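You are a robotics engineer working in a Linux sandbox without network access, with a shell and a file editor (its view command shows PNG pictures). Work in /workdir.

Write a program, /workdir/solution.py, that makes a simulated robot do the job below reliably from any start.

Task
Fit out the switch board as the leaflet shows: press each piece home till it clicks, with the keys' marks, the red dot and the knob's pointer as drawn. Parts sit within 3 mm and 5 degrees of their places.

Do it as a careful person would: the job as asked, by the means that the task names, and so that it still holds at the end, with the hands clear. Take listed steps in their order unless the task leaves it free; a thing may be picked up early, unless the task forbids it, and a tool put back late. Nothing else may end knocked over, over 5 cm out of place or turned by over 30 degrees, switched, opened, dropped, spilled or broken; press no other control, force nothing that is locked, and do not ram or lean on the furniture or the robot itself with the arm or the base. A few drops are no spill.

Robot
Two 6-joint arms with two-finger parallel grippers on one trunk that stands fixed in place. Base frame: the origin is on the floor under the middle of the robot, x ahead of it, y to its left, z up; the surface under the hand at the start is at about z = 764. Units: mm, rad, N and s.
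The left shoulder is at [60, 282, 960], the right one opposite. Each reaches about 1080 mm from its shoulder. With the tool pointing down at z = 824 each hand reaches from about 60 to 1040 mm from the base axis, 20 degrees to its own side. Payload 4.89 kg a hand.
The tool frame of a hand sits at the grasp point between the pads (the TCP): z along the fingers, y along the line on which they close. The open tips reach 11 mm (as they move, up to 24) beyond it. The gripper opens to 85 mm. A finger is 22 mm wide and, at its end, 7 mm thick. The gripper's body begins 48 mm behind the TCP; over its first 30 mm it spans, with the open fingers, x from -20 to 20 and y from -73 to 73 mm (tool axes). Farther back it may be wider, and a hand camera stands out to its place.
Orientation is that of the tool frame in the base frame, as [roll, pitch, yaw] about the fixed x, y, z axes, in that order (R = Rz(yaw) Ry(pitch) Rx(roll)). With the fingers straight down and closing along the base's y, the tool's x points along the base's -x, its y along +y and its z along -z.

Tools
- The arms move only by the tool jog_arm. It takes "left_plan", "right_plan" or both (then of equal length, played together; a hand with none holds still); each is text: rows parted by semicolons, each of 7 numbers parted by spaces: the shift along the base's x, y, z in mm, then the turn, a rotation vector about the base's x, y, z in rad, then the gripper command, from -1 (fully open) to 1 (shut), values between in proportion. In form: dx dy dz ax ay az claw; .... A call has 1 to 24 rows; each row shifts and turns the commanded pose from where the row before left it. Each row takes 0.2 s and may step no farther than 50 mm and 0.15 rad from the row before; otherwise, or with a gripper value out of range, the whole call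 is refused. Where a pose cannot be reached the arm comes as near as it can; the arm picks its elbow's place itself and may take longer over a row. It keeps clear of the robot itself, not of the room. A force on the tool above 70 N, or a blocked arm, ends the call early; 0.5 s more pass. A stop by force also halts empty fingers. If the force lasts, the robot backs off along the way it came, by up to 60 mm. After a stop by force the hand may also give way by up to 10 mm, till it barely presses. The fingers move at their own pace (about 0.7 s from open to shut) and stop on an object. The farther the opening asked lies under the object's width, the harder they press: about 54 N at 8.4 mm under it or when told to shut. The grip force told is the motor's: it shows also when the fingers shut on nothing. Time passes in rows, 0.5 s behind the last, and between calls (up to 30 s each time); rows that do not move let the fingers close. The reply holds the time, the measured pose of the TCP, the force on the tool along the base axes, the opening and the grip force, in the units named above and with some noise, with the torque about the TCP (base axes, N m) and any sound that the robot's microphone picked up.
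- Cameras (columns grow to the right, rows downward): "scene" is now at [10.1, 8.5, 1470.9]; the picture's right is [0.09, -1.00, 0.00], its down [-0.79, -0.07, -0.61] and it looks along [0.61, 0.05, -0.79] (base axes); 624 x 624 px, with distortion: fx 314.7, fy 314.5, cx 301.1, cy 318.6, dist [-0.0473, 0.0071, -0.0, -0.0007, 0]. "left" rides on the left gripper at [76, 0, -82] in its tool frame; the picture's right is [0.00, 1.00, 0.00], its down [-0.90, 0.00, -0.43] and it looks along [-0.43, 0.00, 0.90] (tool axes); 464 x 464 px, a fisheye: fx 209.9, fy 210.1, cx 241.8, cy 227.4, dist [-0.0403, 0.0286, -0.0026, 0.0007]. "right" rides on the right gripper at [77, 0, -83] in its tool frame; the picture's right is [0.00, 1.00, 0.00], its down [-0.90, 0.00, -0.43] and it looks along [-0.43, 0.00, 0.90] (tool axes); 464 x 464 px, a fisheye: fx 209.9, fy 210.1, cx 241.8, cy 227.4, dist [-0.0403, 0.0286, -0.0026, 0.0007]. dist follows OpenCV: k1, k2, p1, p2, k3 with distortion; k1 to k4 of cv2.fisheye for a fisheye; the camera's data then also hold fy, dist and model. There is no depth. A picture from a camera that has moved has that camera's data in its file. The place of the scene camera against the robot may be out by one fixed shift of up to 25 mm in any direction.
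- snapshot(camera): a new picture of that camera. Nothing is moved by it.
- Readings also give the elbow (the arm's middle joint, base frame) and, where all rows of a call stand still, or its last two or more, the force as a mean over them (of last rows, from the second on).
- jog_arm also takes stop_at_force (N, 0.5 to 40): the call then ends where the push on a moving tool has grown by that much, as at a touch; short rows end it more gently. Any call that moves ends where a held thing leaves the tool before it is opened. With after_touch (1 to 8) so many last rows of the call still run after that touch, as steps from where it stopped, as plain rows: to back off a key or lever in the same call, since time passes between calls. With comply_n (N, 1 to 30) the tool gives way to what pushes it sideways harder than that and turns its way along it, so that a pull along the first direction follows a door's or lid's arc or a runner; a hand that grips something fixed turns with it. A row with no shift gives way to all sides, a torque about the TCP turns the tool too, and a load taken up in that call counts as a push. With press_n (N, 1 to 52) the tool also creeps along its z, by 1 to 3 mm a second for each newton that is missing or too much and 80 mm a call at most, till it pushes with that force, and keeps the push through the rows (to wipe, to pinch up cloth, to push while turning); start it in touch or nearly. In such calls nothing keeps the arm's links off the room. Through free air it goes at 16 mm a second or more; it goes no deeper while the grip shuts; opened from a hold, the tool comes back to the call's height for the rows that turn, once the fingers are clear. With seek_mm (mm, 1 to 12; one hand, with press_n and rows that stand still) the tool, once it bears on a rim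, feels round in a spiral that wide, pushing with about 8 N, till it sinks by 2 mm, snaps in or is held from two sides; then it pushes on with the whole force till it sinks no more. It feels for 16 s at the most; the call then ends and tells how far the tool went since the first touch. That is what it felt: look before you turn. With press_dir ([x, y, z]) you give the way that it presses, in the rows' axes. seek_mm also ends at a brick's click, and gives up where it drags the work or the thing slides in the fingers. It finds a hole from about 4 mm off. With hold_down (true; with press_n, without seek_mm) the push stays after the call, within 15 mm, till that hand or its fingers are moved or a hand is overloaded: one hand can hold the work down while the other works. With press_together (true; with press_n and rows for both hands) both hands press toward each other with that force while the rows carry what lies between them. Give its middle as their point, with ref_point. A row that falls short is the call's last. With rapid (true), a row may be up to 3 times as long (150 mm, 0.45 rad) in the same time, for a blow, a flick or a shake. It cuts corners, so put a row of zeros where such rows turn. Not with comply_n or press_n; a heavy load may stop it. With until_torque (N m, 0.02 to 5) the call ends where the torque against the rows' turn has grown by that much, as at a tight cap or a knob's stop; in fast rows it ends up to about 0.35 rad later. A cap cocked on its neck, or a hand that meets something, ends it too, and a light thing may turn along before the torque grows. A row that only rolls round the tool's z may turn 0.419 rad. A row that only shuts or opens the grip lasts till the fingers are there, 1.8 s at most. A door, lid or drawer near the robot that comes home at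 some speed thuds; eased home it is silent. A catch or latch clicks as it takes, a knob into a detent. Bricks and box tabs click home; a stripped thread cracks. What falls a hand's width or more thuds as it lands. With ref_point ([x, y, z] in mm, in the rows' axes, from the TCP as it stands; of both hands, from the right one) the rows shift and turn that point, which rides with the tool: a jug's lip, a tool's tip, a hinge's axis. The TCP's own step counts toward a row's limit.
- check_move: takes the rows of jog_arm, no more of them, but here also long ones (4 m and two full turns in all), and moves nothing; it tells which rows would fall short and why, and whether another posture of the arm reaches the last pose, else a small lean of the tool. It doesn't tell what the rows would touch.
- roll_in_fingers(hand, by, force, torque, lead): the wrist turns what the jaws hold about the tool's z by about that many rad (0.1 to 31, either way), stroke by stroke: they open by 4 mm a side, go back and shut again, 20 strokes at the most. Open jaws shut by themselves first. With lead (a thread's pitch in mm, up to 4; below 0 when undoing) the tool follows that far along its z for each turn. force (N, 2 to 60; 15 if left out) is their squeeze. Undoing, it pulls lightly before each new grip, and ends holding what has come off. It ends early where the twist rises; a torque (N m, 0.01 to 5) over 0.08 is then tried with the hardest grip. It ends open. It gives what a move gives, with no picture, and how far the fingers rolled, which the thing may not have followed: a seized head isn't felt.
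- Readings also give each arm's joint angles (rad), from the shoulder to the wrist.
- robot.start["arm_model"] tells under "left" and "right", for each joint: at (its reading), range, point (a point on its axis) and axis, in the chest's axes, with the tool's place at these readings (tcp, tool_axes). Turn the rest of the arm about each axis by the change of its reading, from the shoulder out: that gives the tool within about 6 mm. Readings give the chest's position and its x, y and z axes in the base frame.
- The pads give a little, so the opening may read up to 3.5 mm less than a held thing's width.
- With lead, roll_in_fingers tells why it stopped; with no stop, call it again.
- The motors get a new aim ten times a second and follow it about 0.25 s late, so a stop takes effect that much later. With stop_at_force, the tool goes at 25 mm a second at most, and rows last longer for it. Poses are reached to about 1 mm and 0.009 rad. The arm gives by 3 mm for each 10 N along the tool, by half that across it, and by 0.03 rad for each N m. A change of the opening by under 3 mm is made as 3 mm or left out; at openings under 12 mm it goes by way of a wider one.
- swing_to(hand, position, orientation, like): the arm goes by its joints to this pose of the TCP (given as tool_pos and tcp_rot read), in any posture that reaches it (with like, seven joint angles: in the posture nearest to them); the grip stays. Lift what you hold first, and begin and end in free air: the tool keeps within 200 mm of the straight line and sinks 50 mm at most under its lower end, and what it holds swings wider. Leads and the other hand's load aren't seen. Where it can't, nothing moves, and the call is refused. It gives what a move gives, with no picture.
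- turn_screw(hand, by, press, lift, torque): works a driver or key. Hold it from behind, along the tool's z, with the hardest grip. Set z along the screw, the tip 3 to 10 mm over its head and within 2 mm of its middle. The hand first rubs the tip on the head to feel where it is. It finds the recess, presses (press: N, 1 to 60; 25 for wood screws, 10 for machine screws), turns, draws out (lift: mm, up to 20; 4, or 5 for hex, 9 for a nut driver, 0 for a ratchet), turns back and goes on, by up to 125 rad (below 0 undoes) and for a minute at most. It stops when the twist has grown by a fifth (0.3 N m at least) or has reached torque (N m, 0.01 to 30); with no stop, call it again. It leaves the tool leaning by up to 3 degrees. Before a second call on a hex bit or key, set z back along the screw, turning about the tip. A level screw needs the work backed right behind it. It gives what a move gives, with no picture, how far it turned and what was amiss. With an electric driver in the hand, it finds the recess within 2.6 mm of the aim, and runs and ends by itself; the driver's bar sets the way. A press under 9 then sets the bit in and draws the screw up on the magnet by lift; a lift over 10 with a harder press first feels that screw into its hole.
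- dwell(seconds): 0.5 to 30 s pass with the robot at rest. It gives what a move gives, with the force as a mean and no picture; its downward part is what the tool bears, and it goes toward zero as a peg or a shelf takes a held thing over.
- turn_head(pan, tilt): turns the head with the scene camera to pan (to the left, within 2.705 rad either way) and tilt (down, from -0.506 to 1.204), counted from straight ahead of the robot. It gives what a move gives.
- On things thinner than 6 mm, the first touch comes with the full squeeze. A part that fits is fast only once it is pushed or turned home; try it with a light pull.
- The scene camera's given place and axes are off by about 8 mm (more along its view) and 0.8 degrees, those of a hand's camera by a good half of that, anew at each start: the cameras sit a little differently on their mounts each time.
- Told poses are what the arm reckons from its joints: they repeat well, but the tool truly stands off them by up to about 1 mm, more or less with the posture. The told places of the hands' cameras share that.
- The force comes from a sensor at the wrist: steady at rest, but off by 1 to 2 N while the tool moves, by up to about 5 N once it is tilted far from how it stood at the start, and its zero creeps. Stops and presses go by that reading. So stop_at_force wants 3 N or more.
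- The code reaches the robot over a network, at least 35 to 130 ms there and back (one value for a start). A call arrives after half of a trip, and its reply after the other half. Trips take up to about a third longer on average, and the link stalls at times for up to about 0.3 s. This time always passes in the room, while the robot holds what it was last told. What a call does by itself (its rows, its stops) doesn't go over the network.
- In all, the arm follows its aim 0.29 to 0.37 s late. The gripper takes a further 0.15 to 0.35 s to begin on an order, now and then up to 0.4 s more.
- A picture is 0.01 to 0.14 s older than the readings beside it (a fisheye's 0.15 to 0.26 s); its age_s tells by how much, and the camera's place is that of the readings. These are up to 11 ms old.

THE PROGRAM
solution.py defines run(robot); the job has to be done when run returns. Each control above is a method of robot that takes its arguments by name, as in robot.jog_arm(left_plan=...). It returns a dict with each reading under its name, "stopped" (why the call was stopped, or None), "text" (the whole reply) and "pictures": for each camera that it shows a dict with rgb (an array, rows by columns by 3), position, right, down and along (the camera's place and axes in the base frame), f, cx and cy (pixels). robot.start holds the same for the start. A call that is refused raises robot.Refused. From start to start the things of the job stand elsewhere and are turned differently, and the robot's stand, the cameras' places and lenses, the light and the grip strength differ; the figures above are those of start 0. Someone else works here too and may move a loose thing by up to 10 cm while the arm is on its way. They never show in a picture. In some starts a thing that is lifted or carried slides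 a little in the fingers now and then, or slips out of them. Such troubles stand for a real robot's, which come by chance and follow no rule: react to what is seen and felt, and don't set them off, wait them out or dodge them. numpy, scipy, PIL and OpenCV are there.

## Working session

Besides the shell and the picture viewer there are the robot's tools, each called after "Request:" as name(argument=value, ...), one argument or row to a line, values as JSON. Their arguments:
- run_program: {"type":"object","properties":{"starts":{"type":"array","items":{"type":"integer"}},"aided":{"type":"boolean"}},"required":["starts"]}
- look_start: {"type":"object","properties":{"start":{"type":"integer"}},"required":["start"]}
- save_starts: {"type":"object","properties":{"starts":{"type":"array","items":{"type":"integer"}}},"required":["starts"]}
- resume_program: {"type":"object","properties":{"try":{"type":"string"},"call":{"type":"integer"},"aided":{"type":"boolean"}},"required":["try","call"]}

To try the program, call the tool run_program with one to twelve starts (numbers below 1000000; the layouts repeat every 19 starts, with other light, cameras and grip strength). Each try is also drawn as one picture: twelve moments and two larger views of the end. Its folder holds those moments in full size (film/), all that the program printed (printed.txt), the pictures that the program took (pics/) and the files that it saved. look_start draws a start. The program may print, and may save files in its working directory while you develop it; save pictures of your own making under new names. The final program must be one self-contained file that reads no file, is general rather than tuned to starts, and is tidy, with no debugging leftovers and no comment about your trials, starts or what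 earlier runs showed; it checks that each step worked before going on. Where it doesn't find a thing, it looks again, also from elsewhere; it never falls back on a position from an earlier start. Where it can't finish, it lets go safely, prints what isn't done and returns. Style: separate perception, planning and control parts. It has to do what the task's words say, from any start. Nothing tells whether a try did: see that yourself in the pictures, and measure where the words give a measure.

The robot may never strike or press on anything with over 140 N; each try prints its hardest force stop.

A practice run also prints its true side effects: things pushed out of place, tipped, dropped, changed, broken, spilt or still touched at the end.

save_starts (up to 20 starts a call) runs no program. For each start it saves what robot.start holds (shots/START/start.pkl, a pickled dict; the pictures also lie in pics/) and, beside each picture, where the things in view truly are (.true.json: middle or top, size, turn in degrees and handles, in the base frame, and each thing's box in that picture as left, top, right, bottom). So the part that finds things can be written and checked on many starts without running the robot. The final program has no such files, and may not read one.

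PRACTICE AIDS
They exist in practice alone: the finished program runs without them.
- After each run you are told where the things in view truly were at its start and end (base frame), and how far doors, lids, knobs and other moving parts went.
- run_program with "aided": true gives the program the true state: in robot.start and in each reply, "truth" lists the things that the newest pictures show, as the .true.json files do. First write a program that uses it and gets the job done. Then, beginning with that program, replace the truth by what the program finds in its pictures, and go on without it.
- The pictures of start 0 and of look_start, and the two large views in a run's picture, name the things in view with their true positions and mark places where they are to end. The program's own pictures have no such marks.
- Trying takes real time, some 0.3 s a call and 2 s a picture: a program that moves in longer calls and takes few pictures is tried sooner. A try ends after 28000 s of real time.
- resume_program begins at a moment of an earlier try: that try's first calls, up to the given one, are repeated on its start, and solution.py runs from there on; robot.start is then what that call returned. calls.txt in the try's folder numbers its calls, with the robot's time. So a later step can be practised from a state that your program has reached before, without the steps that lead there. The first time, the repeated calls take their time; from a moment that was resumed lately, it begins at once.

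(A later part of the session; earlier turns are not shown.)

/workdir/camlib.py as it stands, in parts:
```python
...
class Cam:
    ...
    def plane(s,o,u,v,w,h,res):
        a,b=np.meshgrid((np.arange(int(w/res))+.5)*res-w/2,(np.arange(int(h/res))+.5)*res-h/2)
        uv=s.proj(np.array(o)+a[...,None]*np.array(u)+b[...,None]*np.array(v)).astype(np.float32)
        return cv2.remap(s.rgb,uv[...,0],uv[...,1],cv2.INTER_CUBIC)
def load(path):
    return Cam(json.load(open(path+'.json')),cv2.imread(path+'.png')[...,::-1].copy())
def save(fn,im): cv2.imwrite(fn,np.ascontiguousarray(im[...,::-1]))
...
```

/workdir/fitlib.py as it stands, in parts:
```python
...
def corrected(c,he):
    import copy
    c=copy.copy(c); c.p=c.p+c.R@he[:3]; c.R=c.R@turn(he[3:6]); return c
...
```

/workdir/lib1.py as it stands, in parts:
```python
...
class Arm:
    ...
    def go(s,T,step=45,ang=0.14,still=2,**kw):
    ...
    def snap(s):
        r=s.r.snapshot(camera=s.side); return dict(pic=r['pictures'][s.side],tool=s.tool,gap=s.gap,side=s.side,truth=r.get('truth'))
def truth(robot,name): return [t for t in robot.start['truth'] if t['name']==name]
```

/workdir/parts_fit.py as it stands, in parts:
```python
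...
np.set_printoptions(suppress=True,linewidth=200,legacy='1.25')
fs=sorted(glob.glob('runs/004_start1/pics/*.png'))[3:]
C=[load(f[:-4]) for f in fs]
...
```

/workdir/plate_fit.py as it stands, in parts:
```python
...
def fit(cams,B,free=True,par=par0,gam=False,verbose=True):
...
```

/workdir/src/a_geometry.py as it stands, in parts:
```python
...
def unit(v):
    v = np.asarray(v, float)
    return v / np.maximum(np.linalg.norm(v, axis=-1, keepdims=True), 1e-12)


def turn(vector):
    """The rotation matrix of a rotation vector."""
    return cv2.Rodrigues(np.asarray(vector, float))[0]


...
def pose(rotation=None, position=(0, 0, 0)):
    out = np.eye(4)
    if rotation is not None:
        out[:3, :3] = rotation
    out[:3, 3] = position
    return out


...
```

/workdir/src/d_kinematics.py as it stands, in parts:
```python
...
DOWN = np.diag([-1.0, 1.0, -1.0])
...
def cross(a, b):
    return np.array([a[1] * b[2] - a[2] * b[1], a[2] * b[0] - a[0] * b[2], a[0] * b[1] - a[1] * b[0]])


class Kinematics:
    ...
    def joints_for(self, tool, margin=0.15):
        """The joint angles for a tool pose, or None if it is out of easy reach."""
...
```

View /workdir/pics/a.png

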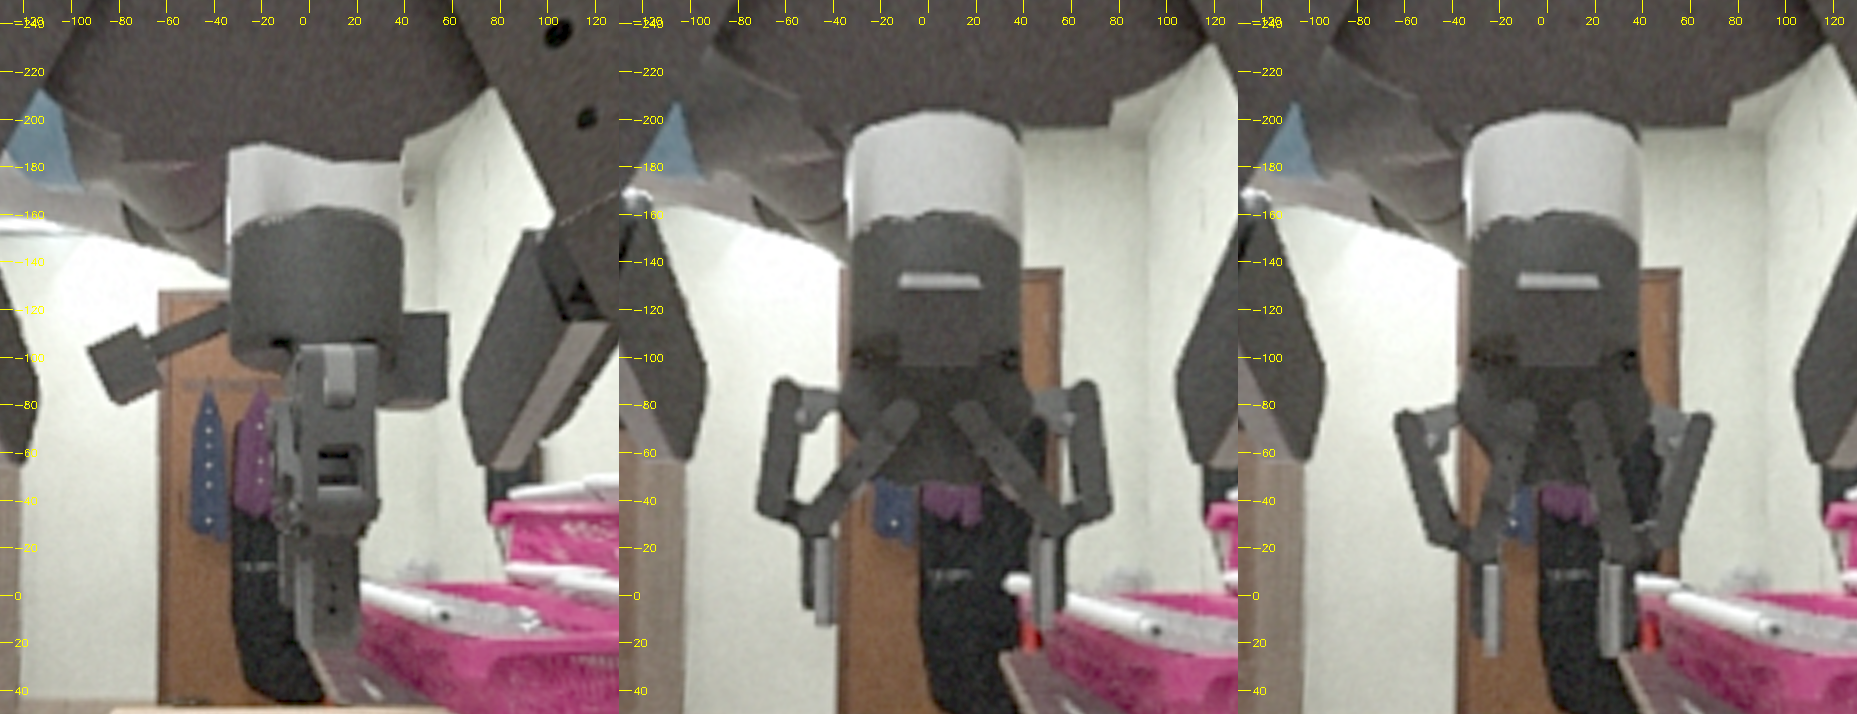

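```bash
cd /workdir
python3 - <<'E'
from fitlib import *
import plate_fit
np.set_printoptions(suppress=True,linewidth=200,legacy='1.25')
par=np.array([36,40,38.7,19.7, -36,88,36.7,16.7, -36,-6,40.7,40.7, -36,-76,36.7,40.7, -36,48,18.6, 146,226.])
def ruler(im,w,h,res,o,step=10):
    im=im.copy(); ov=im.copy()
    for a in range(-int(w/2)//step*step,int(w/2)+1,step):
        x=int((a+w/2)/res); cv2.line(ov,(x,0),(x,im.shape[0]),(0,255,255),1)
        if a%(2*step)==0: cv2.putText(im,str(o[1]-a),(x-12,12),0,.35,(255,255,255),1)
    for a in range(-int(h/2)//step*step,int(h/2)+1,step):
        y=int((a+h/2)/res); cv2.line(ov,(0,y),(im.shape[1],y),(0,255,255),1)
        if a%(2*step)==0: cv2.putText(im,str(o[0]-a),(2,y+4),0,.35,(255,255,255),1)
    return cv2.addWeighted(im,.85,ov,.15,0)
out=[]
fs=sorted(glob.glob('runs/004_start1/pics/*.png'))[3:]; C=[load(f[:-4]) for f in fs]
for side,o,cs in (('left',(0,200),C[:5]),('right',(0,-200),C[25:30])):
    x=plate_fit.fit(cs,[743,20,812],False,par,True,False)
    f=sorted(glob.glob(f'runs/005_start0/pics/*{side}.png'))[1:]
    D=[load(g[:-4]) for g in f]
    import types
    # start 0 mount, plate height held at 812
    y=plate_fit.fit(D[2:],[743,20,812],False,par,True,False); dz=812-y[8]
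    c=corrected(D[1],y); c.p=c.p+[0,0,dz]
    im=c.plane([y[6]+o[0],y[7]+o[1],778],[0,-1,0],[-1,0,0],320,360,.36)
    out.append(ruler((255*(im/255.)**.7).astype(np.uint8),320,360,.36,o)); print(c.p-y[6:9])
    if side=='left':
        fu=[]
        for d in D:
            c=corrected(d,y); p=np.array([588,38,783.]); z=unit(p-c.p); u=unit(c.R[:,0]-z*(z@c.R[:,0])); fu.append(c.plane(p,u,np.cross(z,u),70,70,.28)[:248,:248])
        fu=np.hstack(fu)
im=np.hstack(out); fu=np.pad(fu,((0,0),(0,im.shape[1]-fu.shape[1]),(0,0)))
save('pics/a.png',np.vstack([im,fu]))
E
```

```text
[ 15.99629525 244.14292597 184.7419338 ]
[  18.87067872 -241.1354706   184.68322326]
```

View /workdir/pics/a.png

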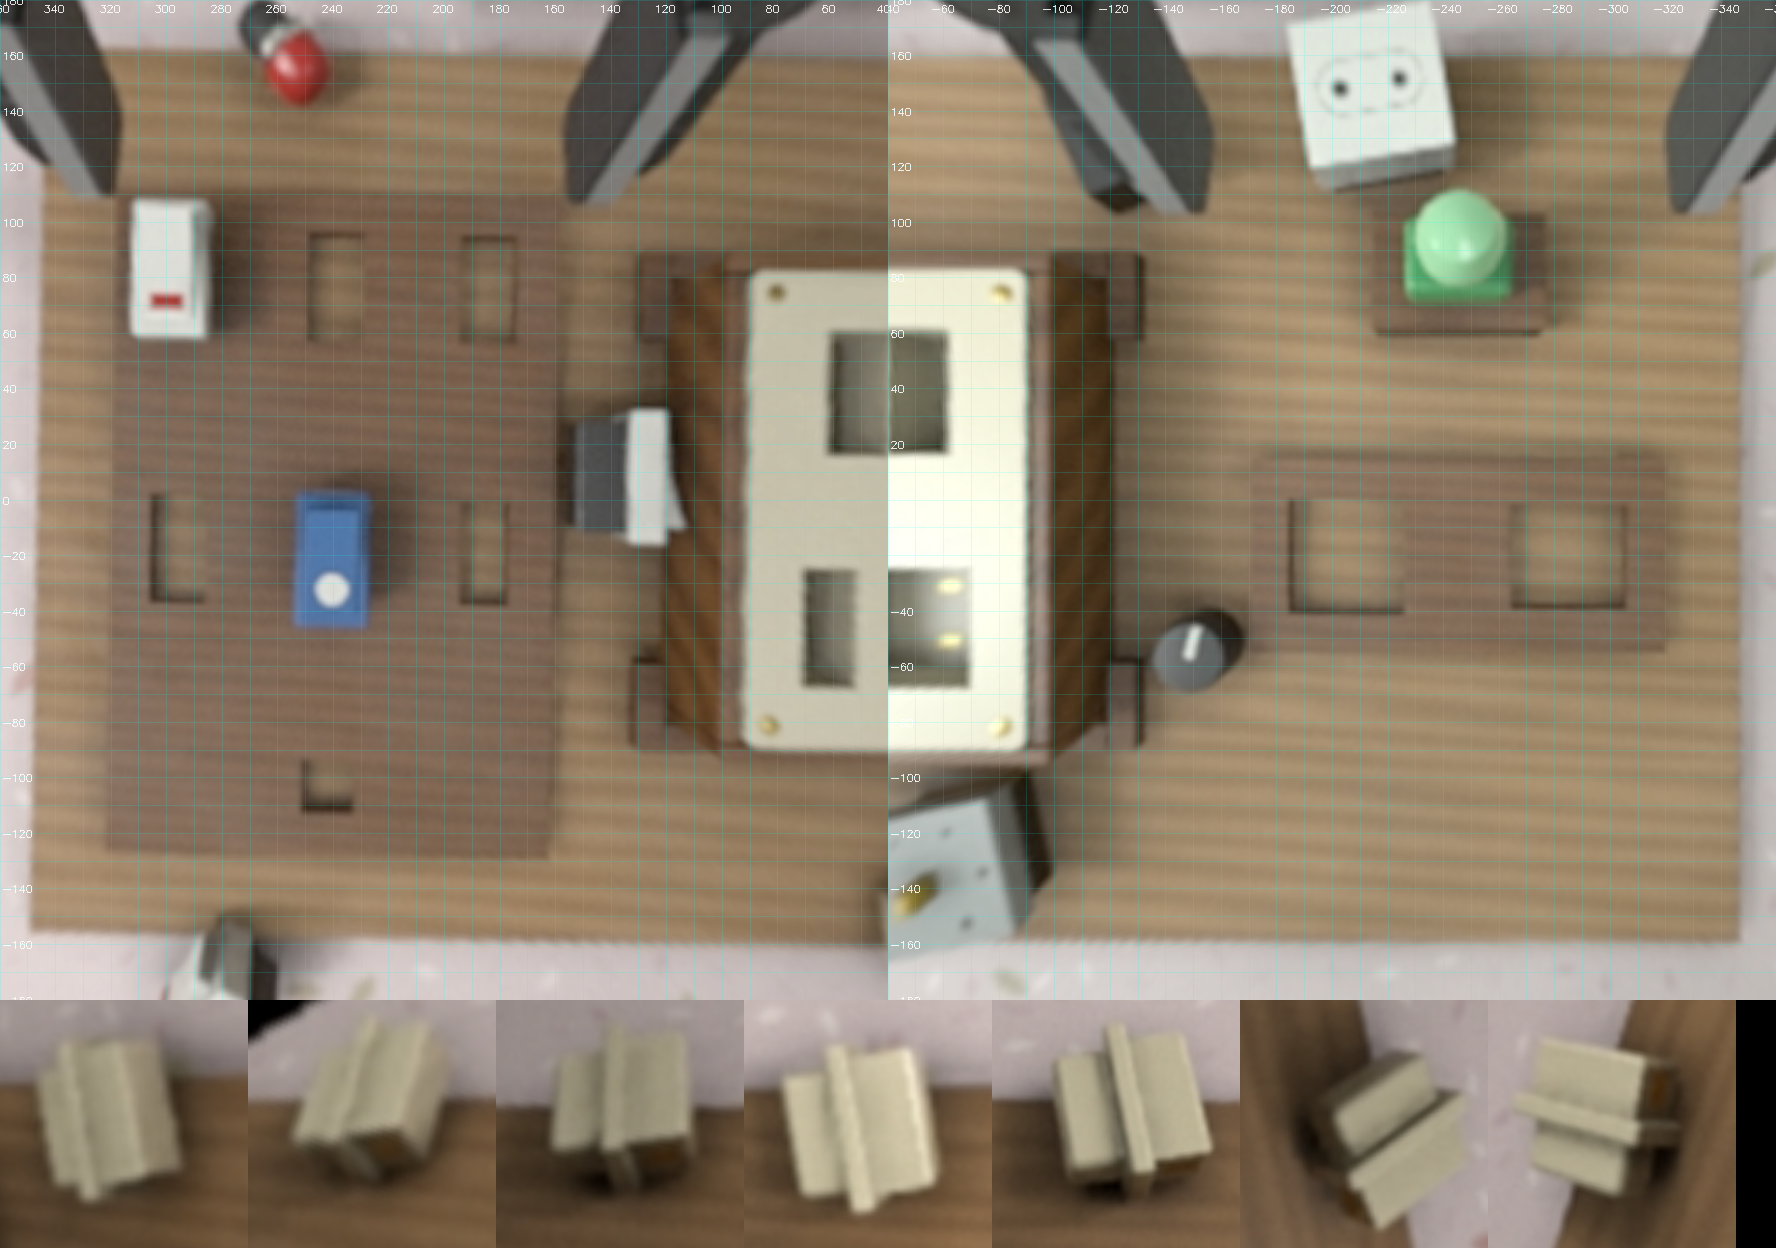

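```bash
cd /workdir; cat > ex5.py <<'E'
def run(robot):
    L=Arm(robot,'left'); R=Arm(robot,'right'); B=np.array(truth(robot,'switch board')[0]['centre'])+[0,0,20]
    log={'start':robot.start,'views':[]}; M=np.array([76,0,-82.])
    R.go(pose(DOWN,[430,-440,1000]))
    def take(arm,T,kind):
        arm.go(T); v=arm.snap(); v['kind']=kind; log['views'].append(v)
    for arm,s in ((L,1),(R,-1)):
        for yaw,lean in ((0,(0,0,0)),(1.3,(0,-.15,0)),(-1.3,(0,-.15,0)),(0,(0,-.55,0)),(0,(-.55*s,0,0))):
            Rt=turn(lean)@turn(Z*yaw)@DOWN; sight=Rt@unit([-.15,0,1]); T=pose(Rt,B-sight*175-Rt@M)
            T[2,3]=max(T[2,3],880)
            if arm.K.joints_for(T) is not None: take(arm,T,'calib')
        for dx,dy in ((70,90),(70,270),(-170,270),(-170,90)):
            for tilt in (0,.15,.3,.45):
                Rt=turn(Y*-tilt)@DOWN; T=pose(Rt,B+[dx-tilt*60,s*dy,185]-Rt@M)
                if arm.K.joints_for(T) is not None: take(arm,T,'survey'); break
        arm.go(pose(DOWN,[430,440*s,1000]))
    pickle.dump(log,open('log.pkl','wb'))
E
cat src/a_geometry.py src/d_kinematics.py lib1.py ex5.py > solution.py
```

```text
(no output)
```

Request:
run_program(
  starts=[19,21,22,23,26,27,30,32,35,36],
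  aided=true,
)

```text
start 19: the program ran to its end; ended at 69 s after 41 calls; force stops 0; side effects: none; picture: runs/007_start19/film.png
truly, at the start (base frame, mm): piano switch middle [818.0, 315.0, 789.0], turned -90.0 degrees; piano switch middle [752.0, 158.0, 784.0], turned 90.0 degrees; piano switch middle [870.0, -108.0, 784.0], turned 115.0 degrees; piano switch middle [562.0, 301.0, 780.0], turned -173.0 degrees; bell push middle [723.0, 260.0, 789.0], turned -90.0 degrees; china fuse middle [588.0, 38.0, 783.0], turned 111.0 degrees; pilot lamp middle [898.0, 279.0, 785.0], turned -48.0 degrees; fan regulator middle [620.0, -53.0, 791.0], turned 12.0 degrees; two-pin socket middle [877.0, -197.0, 788.0], turned 100.0 degrees; fan knob middle [690.0, -133.0, 781.0], turned -105.0 degrees; night lamp middle [823.0, -225.0, 802.0], turned -90.0 degrees; blue cloth middle [900.0, 495.0, 776.0], its own corners [[855.0, 543.0, 767.0], [851.0, 534.0, 773.0], [835.0, 524.0, 773.0], [853.0, 542.0, 785.0]], 29% lying open; switch board middle [743.0, 20.0, 792.0], turned -90.0 degrees; white side panel middle [852.0, 757.0, 871.0], turned -77.0 degrees
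truly, at the end (base frame, mm): piano switch middle [818.0, 315.0, 789.0], turned -90.0 degrees; piano switch middle [752.0, 158.0, 784.0], turned 90.0 degrees; piano switch middle [870.0, -108.0, 784.0], turned 115.0 degrees; piano switch middle [562.0, 301.0, 780.0], turned -173.0 degrees; bell push middle [723.0, 260.0, 789.0], turned -90.0 degrees; china fuse middle [588.0, 38.0, 783.0], turned 111.0 degrees; pilot lamp middle [898.0, 279.0, 785.0], turned -48.0 degrees; fan regulator middle [620.0, -53.0, 791.0], turned 12.0 degrees; two-pin socket middle [877.0, -197.0, 788.0], turned 100.0 degrees; fan knob middle [690.0, -133.0, 781.0], turned -105.0 degrees; night lamp middle [823.0, -225.0, 802.0], turned -90.0 degrees; right tool box catch middle [738.0, -627.0, 896.0], turned to 0.0 degrees (shut 0.0, open 100.0); yellow t-shirt middle [462.0, -750.0, 786.0], its own corners (two of the hem, then the upper outer ends) [[411.0, -773.0, 767.0], [466.0, -744.0, 766.0], [494.0, -812.0, 765.0], [418.0, -635.0, 765.0]], the middle of its top edge [507.0, -715.0, 766.0], 22% lying open
truly, parts that move: right tool box catch turns from 0 (shut) to 100 (open) degrees: 0 at the start, 0 to 0 on the way, 0 at the end; spray bottle trigger turns from 0 (shut) to 20 (open) degrees: -0 at the start, -0 to -0 on the way, -0 at the end

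start 21: the program ran to its end; ended at 69 s after 41 calls; force stops 0; side effects: none; picture: runs/007_start21/film.png
truly, at the start (base frame, mm): piano switch middle [788.0, 324.0, 784.0], turned -3.0 degrees; piano switch middle [718.0, 260.0, 789.0], turned 90.0 degrees; piano switch middle [795.0, 232.0, 784.0], turned 115.0 degrees; piano switch middle [623.0, 315.0, 789.0], turned 90.0 degrees; bell push middle [623.0, 260.0, 789.0], turned -90.0 degrees; china fuse middle [504.0, 80.0, 783.0], turned 28.0 degrees; pilot lamp middle [504.0, 243.0, 785.0], turned 166.0 degrees; fan regulator middle [518.0, -155.0, 791.0], turned 155.0 degrees; two-pin socket middle [819.0, -223.0, 786.0], turned -28.0 degrees; fan knob middle [512.0, -262.0, 781.0], turned -10.0 degrees; night lamp middle [518.0, -76.0, 784.0], turned -84.0 degrees; switch board middle [643.0, 20.0, 792.0], turned -90.0 degrees; switch parts board middle [643.0, 20.0, 776.0], turned -90.0 degrees; blue cloth middle [800.0, 495.0, 776.0], its own corners [[755.0, 544.0, 767.0], [750.0, 534.0, 773.0], [735.0, 524.0, 773.0], [752.0, 542.0, 785.0]], 29% lying open
truly, at the end (base frame, mm): piano switch middle [788.0, 324.0, 784.0], turned -3.0 degrees; piano switch middle [718.0, 260.0, 789.0], turned 90.0 degrees; piano switch middle [795.0, 232.0, 784.0], turned 115.0 degrees; piano switch middle [623.0, 315.0, 789.0], turned 90.0 degrees; bell push middle [623.0, 260.0, 789.0], turned -90.0 degrees; china fuse middle [504.0, 80.0, 783.0], turned 28.0 degrees; pilot lamp middle [504.0, 243.0, 785.0], turned 166.0 degrees; fan regulator middle [518.0, -155.0, 791.0], turned 155.0 degrees; two-pin socket middle [819.0, -223.0, 786.0], turned -28.0 degrees; fan knob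 middle [512.0, -262.0, 781.0], turned -10.0 degrees; night lamp middle [518.0, -76.0, 784.0], turned -84.0 degrees; rubber mallet middle [660.0, -450.0, 793.0], turned 6.0 degrees; yellow t-shirt middle [362.0, -750.0, 786.0], its own corners (two of the hem, then the upper outer ends) [[311.0, -773.0, 767.0], [366.0, -744.0, 766.0], [394.0, -812.0, 765.0], [318.0, -635.0, 765.0]], the middle of its top edge [407.0, -715.0, 766.0], 22% lying open; blue cloth middle [800.0, 495.0, 776.0], its own corners [[755.0, 544.0, 767.0], [750.0, 534.0, 773.0], [735.0, 524.0, 773.0], [752.0, 542.0, 785.0]], 29% lying open; tool box lid middle [750.0, -737.0, 930.0], turned to -0.0 degrees (shut 0.0, open 105.0); clear screwdriver middle [583.0, 804.0, 770.0], turned -87.0 degrees
truly, parts that move: right tool box catch turns from 0 (shut) to 100 (open) degrees: 0 at the start, 0 to 0 on the way, 0 at the end; tool box lid turns from 0 (shut) to 105 (open) degrees: -0 at the start, -0 to -0 on the way, -0 at the end; spray bottle trigger turns from 0 (shut) to 20 (open) degrees: -0 at the start, -0 to -0 on the way, -0 at the end

start 22: the program ran to its end; ended at 65 s after 41 calls; force stops 0; side effects: none; picture: runs/007_start22/film.png
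truly, at the start (base frame, mm): piano switch middle [871.0, 286.0, 784.0], turned 11.0 degrees; piano switch middle [885.0, 209.0, 784.0], turned 112.0 degrees; piano switch middle [853.0, 14.0, 784.0], turned 179.0 degrees; piano switch middle [567.0, 280.0, 778.0], turned -179.0 degrees; bell push middle [723.0, 210.0, 789.0], turned -90.0 degrees; china fuse middle [723.0, 155.0, 790.0], turned -90.0 degrees; pilot lamp middle [638.0, 210.0, 790.0], turned -90.0 degrees; fan regulator middle [569.0, -137.0, 789.0], turned -97.0 degrees; two-pin socket middle [880.0, -303.0, 788.0], turned 165.0 degrees; fan knob middle [906.0, -240.0, 781.0], turned -27.0 degrees; night lamp middle [643.0, -329.0, 784.0], turned -171.0 degrees; switch board middle [743.0, -30.0, 792.0], turned -90.0 degrees; switch parts board middle [743.0, -30.0, 776.0], turned -90.0 degrees; rubber mallet middle [760.0, -500.0, 793.0], turned 6.0 degrees; right tool box catch middle [738.0, -677.0, 896.0], turned to 0.0 degrees (shut 0.0, open 100.0)
truly, at the end (base frame, mm): piano switch middle [871.0, 286.0, 784.0], turned 11.0 degrees; piano switch middle [885.0, 209.0, 784.0], turned 112.0 degrees; piano switch middle [853.0, 14.0, 784.0], turned 179.0 degrees; piano switch middle [567.0, 280.0, 778.0], turned -179.0 degrees; bell push middle [723.0, 210.0, 789.0], turned -90.0 degrees; china fuse middle [723.0, 155.0, 790.0], turned -90.0 degrees; pilot lamp middle [638.0, 210.0, 790.0], turned -90.0 degrees; fan regulator middle [569.0, -137.0, 789.0], turned -97.0 degrees; two-pin socket middle [880.0, -303.0, 788.0], turned 165.0 degrees; fan knob middle [906.0, -240.0, 781.0], turned -27.0 degrees; night lamp middle [643.0, -329.0, 784.0], turned -171.0 degrees; right tool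 box catch middle [738.0, -677.0, 896.0], turned to 0.0 degrees (shut 0.0, open 100.0); yellow t-shirt middle [462.0, -800.0, 786.0], its own corners (two of the hem, then the upper outer ends) [[411.0, -823.0, 767.0], [466.0, -794.0, 766.0], [494.0, -862.0, 765.0], [418.0, -685.0, 765.0]], the middle of its top edge [507.0, -765.0, 766.0], 22% lying open
truly, parts that move: right tool box catch turns from 0 (shut) to 100 (open) degrees: 0 at the start, 0 to 0 on the way, 0 at the end; spray bottle trigger turns from 0 (shut) to 20 (open) degrees: -0 at the start, -0 to -0 on the way, -0 at the end

start 23: the program ran to its end; ended at 69 s after 41 calls; force stops 0; side effects: none; picture: runs/007_start23/film.png
truly, at the start (base frame, mm): piano switch middle [818.0, 315.0, 789.0], turned -90.0 degrees; piano switch middle [884.0, 186.0, 784.0], turned -146.0 degrees; piano switch middle [889.0, 62.0, 784.0], turned -179.0 degrees; piano switch middle [886.0, 316.0, 784.0], turned -69.0 degrees; bell push middle [723.0, 260.0, 789.0], turned -90.0 degrees; china fuse middle [558.0, 37.0, 776.0], turned 172.0 degrees; pilot lamp middle [580.0, 301.0, 784.0], turned 79.0 degrees; fan regulator middle [589.0, -141.0, 791.0], turned -27.0 degrees; two-pin socket middle [568.0, -221.0, 786.0], turned 29.0 degrees; fan knob middle [918.0, -259.0, 778.0], turned -172.0 degrees; night lamp middle [827.0, -282.0, 784.0], turned 53.0 degrees; blue cloth middle [900.0, 495.0, 776.0], its own corners [[855.0, 543.0, 767.0], [851.0, 534.0, 773.0], [835.0, 524.0, 773.0], [853.0, 542.0, 785.0]], 29% lying open; switch board middle [743.0, 20.0, 792.0], turned -90.0 degrees
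truly, at the end (base frame, mm): piano switch middle [818.0, 315.0, 789.0], turned -90.0 degrees; piano switch middle [884.0, 186.0, 784.0], turned -146.0 degrees; piano switch middle [889.0, 62.0, 784.0], turned -179.0 degrees; piano switch middle [886.0, 316.0, 784.0], turned -69.0 degrees; bell push middle [723.0, 260.0, 789.0], turned -90.0 degrees; china fuse middle [558.0, 37.0, 776.0], turned 172.0 degrees; pilot lamp middle [580.0, 301.0, 784.0], turned 79.0 degrees; fan regulator middle [589.0, -141.0, 791.0], turned -27.0 degrees; two-pin socket middle [568.0, -221.0, 786.0], turned 29.0 degrees; fan knob middle [918.0, -259.0, 778.0], turned -172.0 degrees; night lamp middle [827.0, -282.0, 784.0], turned 53.0 degrees; right tool box catch middle [738.0, -627.0, 896.0], turned to 0.0 degrees (shut 0.0, open 100.0); yellow t-shirt middle [462.0, -750.0, 786.0], its own corners (two of the hem, then the upper outer ends) [[411.0, -773.0, 767.0], [466.0, -744.0, 766.0], [494.0, -812.0, 765.0], [418.0, -635.0, 765.0]], the middle of its top edge [507.0, -715.0, 766.0], 22% lying open
truly, parts that move: right tool box catch turns from 0 (shut) to 100 (open) degrees: 0 at the start, 0 to 0 on the way, 0 at the end; spray bottle trigger turns from 0 (shut) to 20 (open) degrees: -0 at the start, -0 to -0 on the way, -0 at the end

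start 26: the program ran to its end; ended at 67 s after 41 calls; force stops 0; side effects: none; picture: runs/007_start26/film.png
truly, at the start (base frame, mm): piano switch middle [779.0, 269.0, 784.0], turned 8.0 degrees; piano switch middle [798.0, 165.0, 784.0], turned 6.0 degrees; piano switch middle [786.0, 91.0, 784.0], turned 155.0 degrees; piano switch middle [623.0, 265.0, 789.0], turned 90.0 degrees; bell push middle [623.0, 210.0, 789.0], turned -90.0 degrees; china fuse middle [469.0, 11.0, 780.0], turned 180.0 degrees; pilot lamp middle [424.0, 190.0, 777.0], turned 39.0 degrees; fan regulator middle [816.0, -253.0, 790.0], turned -111.0 degrees; two-pin socket middle [505.0, -289.0, 788.0], turned 24.0 degrees; fan knob middle [469.0, -187.0, 778.0], turned -70.0 degrees; night lamp middle [559.0, -220.0, 784.0], turned -83.0 degrees; switch board middle [643.0, -30.0, 792.0], turned -90.0 degrees; switch parts board middle [643.0, -30.0, 776.0], turned -90.0 degrees
truly, at the end (base frame, mm): piano switch middle [779.0, 269.0, 784.0], turned 8.0 degrees; piano switch middle [798.0, 165.0, 784.0], turned 6.0 degrees; piano switch middle [786.0, 91.0, 784.0], turned 155.0 degrees; piano switch middle [623.0, 265.0, 789.0], turned 90.0 degrees; bell push middle [623.0, 210.0, 789.0], turned -90.0 degrees; china fuse middle [469.0, 11.0, 780.0], turned 180.0 degrees; pilot lamp middle [424.0, 190.0, 777.0], turned 39.0 degrees; fan regulator middle [816.0, -253.0, 790.0], turned -111.0 degrees; two-pin socket middle [505.0, -289.0, 788.0], turned 24.0 degrees; fan knob middle [469.0, -187.0, 778.0], turned -70.0 degrees; night lamp middle [559.0, -220.0, 784.0], turned -83.0 degrees; right tool box catch middle [638.0, -677.0, 896.0],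 turned to 0.0 degrees (shut 0.0, open 100.0); rubber mallet middle [660.0, -500.0, 793.0], turned 6.0 degrees; clear screwdriver middle [583.0, 753.0, 770.0], turned -87.0 degrees; yellow t-shirt middle [362.0, -800.0, 786.0], its own corners (two of the hem, then the upper outer ends) [[311.0, -823.0, 767.0], [366.0, -794.0, 766.0], [394.0, -862.0, 765.0], [318.0, -685.0, 765.0]], the middle of its top edge [407.0, -765.0, 766.0], 22% lying open; blue cloth middle [800.0, 445.0, 776.0], its own corners [[755.0, 493.0, 767.0], [751.0, 484.0, 773.0], [735.0, 474.0, 773.0], [753.0, 492.0, 785.0]], 29% lying open
truly, parts that move: right tool box catch turns from 0 (shut) to 100 (open) degrees: 0 at the start, 0 to 0 on the way, 0 at the end; spray bottle trigger turns from 0 (shut) to 20 (open) degrees: -0 at the start, -0 to -0 on the way, -0 at the end

start 27: the program ran to its end; ended at 66 s after 41 calls; force stops 0; side effects: none; picture: runs/007_start27/film.png
truly, at the start (base frame, mm): piano switch middle [877.0, 172.0, 784.0], turned 13.0 degrees; piano switch middle [895.0, -81.0, 784.0], turned 164.0 degrees; piano switch middle [876.0, -168.0, 784.0], turned 40.0 degrees; piano switch middle [723.0, 215.0, 789.0], turned 90.0 degrees; bell push middle [723.0, 160.0, 789.0], turned -90.0 degrees; china fuse middle [536.0, -69.0, 775.0], turned 75.0 degrees; pilot lamp middle [619.0, -136.0, 784.0], turned -122.0 degrees; fan regulator middle [906.0, -372.0, 791.0], turned -135.0 degrees; two-pin socket middle [723.0, -365.0, 788.0], turned -90.0 degrees; fan knob middle [612.0, -247.0, 781.0], turned 91.0 degrees; night lamp middle [882.0, -271.0, 784.0], turned -83.0 degrees; switch board middle [743.0, -80.0, 792.0], turned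 -90.0 degrees; switch parts board middle [743.0, -80.0, 776.0], turned -90.0 degrees
truly, at the end (base frame, mm): piano switch middle [877.0, 172.0, 784.0], turned 13.0 degrees; piano switch middle [895.0, -81.0, 784.0], turned 164.0 degrees; piano switch middle [876.0, -168.0, 784.0], turned 40.0 degrees; piano switch middle [723.0, 215.0, 789.0], turned 90.0 degrees; bell push middle [723.0, 160.0, 789.0], turned -90.0 degrees; china fuse middle [536.0, -69.0, 775.0], turned 75.0 degrees; pilot lamp middle [619.0, -136.0, 784.0], turned -122.0 degrees; fan regulator middle [906.0, -372.0, 791.0], turned -135.0 degrees; two-pin socket middle [723.0, -365.0, 788.0], turned -90.0 degrees; fan knob middle [612.0, -247.0, 781.0], turned 91.0 degrees; night lamp middle [882.0, -271.0, 784.0], turned -83.0 degrees
truly, parts that move: right tool box catch turns from 0 (shut) to 100 (open) degrees: 0 at the start, 0 to 0 on the way, 0 at the end; spray bottle trigger turns from 0 (shut) to 20 (open) degrees: -0 at the start, -0 to -0 on the way, -0 at the end

start 30: the program ran to its end; ended at 67 s after 41 calls; force stops 0; side effects: none; picture: runs/007_start30/film.png
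truly, at the start (base frame, mm): piano switch middle [718.0, 315.0, 789.0], turned -90.0 degrees; piano switch middle [772.0, 151.0, 784.0], turned 84.0 degrees; piano switch middle [803.0, -29.0, 784.0], turned 4.0 degrees; piano switch middle [623.0, 315.0, 789.0], turned 90.0 degrees; bell push middle [816.0, 327.0, 782.0], turned -30.0 degrees; china fuse middle [533.0, 102.0, 783.0], turned -10.0 degrees; pilot lamp middle [538.0, 260.0, 790.0], turned -90.0 degrees; fan regulator middle [511.0, -146.0, 791.0], turned 126.0 degrees; two-pin socket middle [694.0, -278.0, 788.0], turned -90.0 degrees; fan knob middle [675.0, -171.0, 781.0], turned -55.0 degrees; night lamp middle [826.0, -228.0, 779.0], turned -123.0 degrees; switch board middle [643.0, 20.0, 792.0], turned -90.0 degrees; switch parts board middle [643.0, 20.0, 776.0], turned -90.0 degrees
truly, at the end (base frame, mm): piano switch middle [718.0, 315.0, 789.0], turned -90.0 degrees; piano switch middle [772.0, 151.0, 784.0], turned 84.0 degrees; piano switch middle [803.0, -29.0, 784.0], turned 4.0 degrees; piano switch middle [623.0, 315.0, 789.0], turned 90.0 degrees; bell push middle [816.0, 327.0, 782.0], turned -30.0 degrees; china fuse middle [533.0, 102.0, 783.0], turned -10.0 degrees; pilot lamp middle [538.0, 260.0, 790.0], turned -90.0 degrees; fan regulator middle [511.0, -146.0, 791.0], turned 126.0 degrees; two-pin socket middle [694.0, -278.0, 788.0], turned -90.0 degrees; fan knob middle [675.0, -171.0, 781.0], turned -55.0 degrees; night lamp middle [826.0, -228.0, 779.0], turned -123.0 degrees; right tool box catch middle [638.0, -627.0, 896.0], turned to 0.0 degrees (shut 0.0, open 100.0); rubber mallet middle [660.0, -450.0, 793.0], turned 6.0 degrees; yellow t-shirt middle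 [362.0, -750.0, 786.0], its own corners (two of the hem, then the upper outer ends) [[311.0, -773.0, 767.0], [366.0, -744.0, 766.0], [394.0, -812.0, 765.0], [318.0, -635.0, 765.0]], the middle of its top edge [407.0, -715.0, 766.0], 22% lying open; blue cloth middle [800.0, 495.0, 776.0], its own corners [[755.0, 544.0, 767.0], [750.0, 534.0, 773.0], [735.0, 524.0, 773.0], [752.0, 542.0, 785.0]], 29% lying open; tool box lid middle [750.0, -737.0, 930.0], turned to -0.0 degrees (shut 0.0, open 105.0)
truly, parts that move: right tool box catch turns from 0 (shut) to 100 (open) degrees: 0 at the start, 0 to 0 on the way, 0 at the end; tool box lid turns from 0 (shut) to 105 (open) degrees: -0 at the start, -0 to -0 on the way, -0 at the end; spray bottle trigger turns from 0 (shut) to 20 (open) degrees: -0 at the start, -0 to -0 on the way, -0 at the end

start 32: the program ran to its end; ended at 69 s after 41 calls; force stops 0; side effects: none; picture: runs/007_start32/film.png
truly, at the start (base frame, mm): piano switch middle [768.0, 215.0, 789.0], turned -90.0 degrees; piano switch middle [850.0, 113.0, 784.0], turned 28.0 degrees; piano switch middle [838.0, 34.0, 784.0], turned -109.0 degrees; piano switch middle [673.0, 215.0, 789.0], turned 90.0 degrees; bell push middle [850.0, 197.0, 784.0], turned 143.0 degrees; china fuse middle [507.0, -15.0, 775.0], turned 171.0 degrees; pilot lamp middle [573.0, -136.0, 785.0], turned -168.0 degrees; fan regulator middle [869.0, -339.0, 788.0], turned 4.0 degrees; two-pin socket middle [570.0, -307.0, 788.0], turned -31.0 degrees; fan knob middle [522.0, -164.0, 779.0], turned -40.0 degrees; night lamp middle [550.0, -233.0, 784.0], turned 132.0 degrees; switch board middle [693.0, -80.0, 792.0], turned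 -90.0 degrees; switch parts board middle [693.0, -80.0, 776.0], turned -90.0 degrees
truly, at the end (base frame, mm): piano switch middle [768.0, 215.0, 789.0], turned -90.0 degrees; piano switch middle [850.0, 113.0, 784.0], turned 28.0 degrees; piano switch middle [838.0, 34.0, 784.0], turned -109.0 degrees; piano switch middle [673.0, 215.0, 789.0], turned 90.0 degrees; bell push middle [850.0, 197.0, 784.0], turned 143.0 degrees; china fuse middle [507.0, -15.0, 775.0], turned 171.0 degrees; pilot lamp middle [573.0, -136.0, 785.0], turned -168.0 degrees; fan regulator middle [869.0, -339.0, 788.0], turned 4.0 degrees; two-pin socket middle [570.0, -307.0, 788.0], turned -31.0 degrees; fan knob middle [522.0, -164.0, 779.0], turned -40.0 degrees; night lamp middle [550.0, -233.0, 784.0], turned 132.0 degrees; clear screwdriver middle [633.0, 703.0, 770.0], turned -87.0 degrees; rubber mallet middle [710.0, -550.0, 793.0], turned 6.0 degrees; white side panel middle [802.0, 657.0, 871.0], turned -77.0 degrees
truly, parts that move: right tool box catch turns from 0 (shut) to 100 (open) degrees: 0 at the start, 0 to 0 on the way, 0 at the end; spray bottle trigger turns from 0 (shut) to 20 (open) degrees: -0 at the start, -0 to -0 on the way, -0 at the end

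start 35: the program ran to its end; ended at 64 s after 39 calls; force stops 0; side effects: none; picture: runs/007_start35/film.png
truly, at the start (base frame, mm): piano switch middle [895.0, 398.0, 784.0], turned 171.0 degrees; piano switch middle [884.0, 327.0, 784.0], turned 55.0 degrees; piano switch middle [818.0, 305.0, 789.0], turned -90.0 degrees; piano switch middle [723.0, 415.0, 789.0], turned 90.0 degrees; bell push middle [570.0, 378.0, 782.0], turned 150.0 degrees; china fuse middle [628.0, 147.0, 783.0], turned -91.0 degrees; pilot lamp middle [638.0, 360.0, 790.0], turned -90.0 degrees; fan regulator middle [653.0, -47.0, 791.0], turned -106.0 degrees; two-pin socket middle [598.0, 62.0, 788.0], turned 30.0 degrees; fan knob middle [587.0, -46.0, 781.0], turned -52.0 degrees; night lamp middle [790.0, -83.0, 784.0], turned -59.0 degrees; switch board middle [743.0, 120.0, 792.0], turned -90.0 degrees
truly, at the end (base frame, mm): piano switch middle [895.0, 398.0, 784.0], turned 171.0 degrees; piano switch middle [884.0, 327.0, 784.0], turned 55.0 degrees; piano switch middle [818.0, 305.0, 789.0], turned -90.0 degrees; piano switch middle [723.0, 415.0, 789.0], turned 90.0 degrees; bell push middle [570.0, 378.0, 782.0], turned 150.0 degrees; china fuse middle [628.0, 147.0, 783.0], turned -91.0 degrees; pilot lamp middle [638.0, 360.0, 790.0], turned -90.0 degrees; fan regulator middle [653.0, -47.0, 791.0], turned -106.0 degrees; two-pin socket middle [598.0, 62.0, 788.0], turned 30.0 degrees; fan knob middle [587.0, -46.0, 781.0], turned -52.0 degrees; night lamp middle [790.0, -83.0, 784.0], turned -59.0 degrees; yellow t-shirt middle [462.0, -650.0, 786.0], its own corners (two of the hem, then the upper outer ends) [[411.0, -673.0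, 767.0], [466.0, -644.0, 766.0], [494.0, -712.0, 765.0], [418.0, -535.0, 765.0]], the middle of its top edge [507.0, -615.0, 766.0], 22% lying open; right tool box catch middle [738.0, -527.0, 896.0], turned to 0.0 degrees (shut 0.0, open 100.0)
truly, parts that move: right tool box catch turns from 0 (shut) to 100 (open) degrees: 0 at the start, 0 to 0 on the way, 0 at the end; spray bottle trigger turns from 0 (shut) to 20 (open) degrees: -0 at the start, -0 to -0 on the way, -0 at the end

start 36: the program ran to its end; ended at 65 s after 41 calls; force stops 0; side effects: none; picture: runs/007_start36/film.png
truly, at the start (base frame, mm): piano switch middle [786.0, 288.0, 784.0], turned -43.0 degrees; piano switch middle [784.0, 178.0, 784.0], turned -159.0 degrees; piano switch middle [801.0, -99.0, 784.0], turned 175.0 degrees; piano switch middle [623.0, 315.0, 789.0], turned 90.0 degrees; bell push middle [623.0, 260.0, 789.0], turned -90.0 degrees; china fuse middle [414.0, 174.0, 775.0], turned -174.0 degrees; pilot lamp middle [494.0, -41.0, 785.0], turned 24.0 degrees; fan regulator middle [787.0, -183.0, 791.0], turned 119.0 degrees; two-pin socket middle [719.0, -285.0, 788.0], turned -160.0 degrees; fan knob middle [571.0, -140.0, 781.0], turned -52.0 degrees; night lamp middle [467.0, -172.0, 781.0], turned -119.0 degrees; rubber mallet middle [660.0, -450.0, 793.0], turned 6.0 degrees; right tool box catch middle [638.0, -627.0, 896.0], turned to 0.0 degrees (shut 0.0, open 100.0); switch board middle [643.0, 20.0, 792.0], turned -90.0 degrees; switch parts board middle [643.0, 20.0, 776.0], turned -90.0 degrees; blue cloth middle [800.0, 495.0, 776.0], its own corners [[755.0, 543.0, 767.0], [751.0, 534.0, 773.0], [735.0, 524.0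, 773.0], [753.0, 542.0, 785.0]], 29% lying open
truly, at the end (base frame, mm): piano switch middle [786.0, 288.0, 784.0], turned -43.0 degrees; piano switch middle [784.0, 178.0, 784.0], turned -159.0 degrees; piano switch middle [801.0, -99.0, 784.0], turned 175.0 degrees; piano switch middle [623.0, 315.0, 789.0], turned 90.0 degrees; bell push middle [623.0, 260.0, 789.0], turned -90.0 degrees; china fuse middle [414.0, 174.0, 775.0], turned -174.0 degrees; pilot lamp middle [494.0, -41.0, 785.0], turned 24.0 degrees; fan regulator middle [787.0, -183.0, 791.0], turned 119.0 degrees; two-pin socket middle [719.0, -285.0, 788.0], turned -160.0 degrees; fan knob middle [571.0, -140.0, 781.0], turned -52.0 degrees; night lamp middle [467.0, -172.0, 781.0], turned -119.0 degrees; rubber mallet middle [660.0, -450.0, 793.0], turned 6.0 degrees; yellow t-shirt middle [362.0, -750.0, 786.0], its own corners (two of the hem, then the upper outer ends) [[311.0, -773.0, 767.0], [366.0, -744.0, 766.0], [394.0, -812.0, 765.0], [318.0, -635.0, 765.0]], the middle of its top edge [407.0, -715.0, 766.0], 22% lying open; blue cloth middle [800.0, 495.0, 776.0], its own corners [[755.0, 543.0, 767.0], [751.0, 534.0, 773.0], [735.0, 524.0, 773.0], [753.0, 542.0, 785.0]], 29% lying open; tool box lid middle [750.0, -737.0, 930.0], turned to -0.0 degrees (shut 0.0, open 105.0); clear screwdriver middle [583.0, 803.0, 770.0], turned -87.0 degrees
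truly, parts that move: right tool box catch turns from 0 (shut) to 100 (open) degrees: 0 at the start, 0 to 0 on the way, 0 at the end; tool box lid turns from 0 (shut) to 105 (open) degrees: -0 at the start, -0 to -0 on the way, -0 at the end; spray bottle trigger turns from 0 (shut) to 20 (open) degrees: -0 at the start, -0 to -0 on the way, -0 at the end
```

```bash
cd /workdir; ls runs; df -h . | tail -1
```

```text
002_start1
003_start1
004_start1
005_start0
006_start1
007_start19
007_start21
007_start22
007_start23
007_start26
007_start27
007_start30
007_start32
007_start35
007_start36
/dev/vda        252G  1.7G   80G   3% /
```

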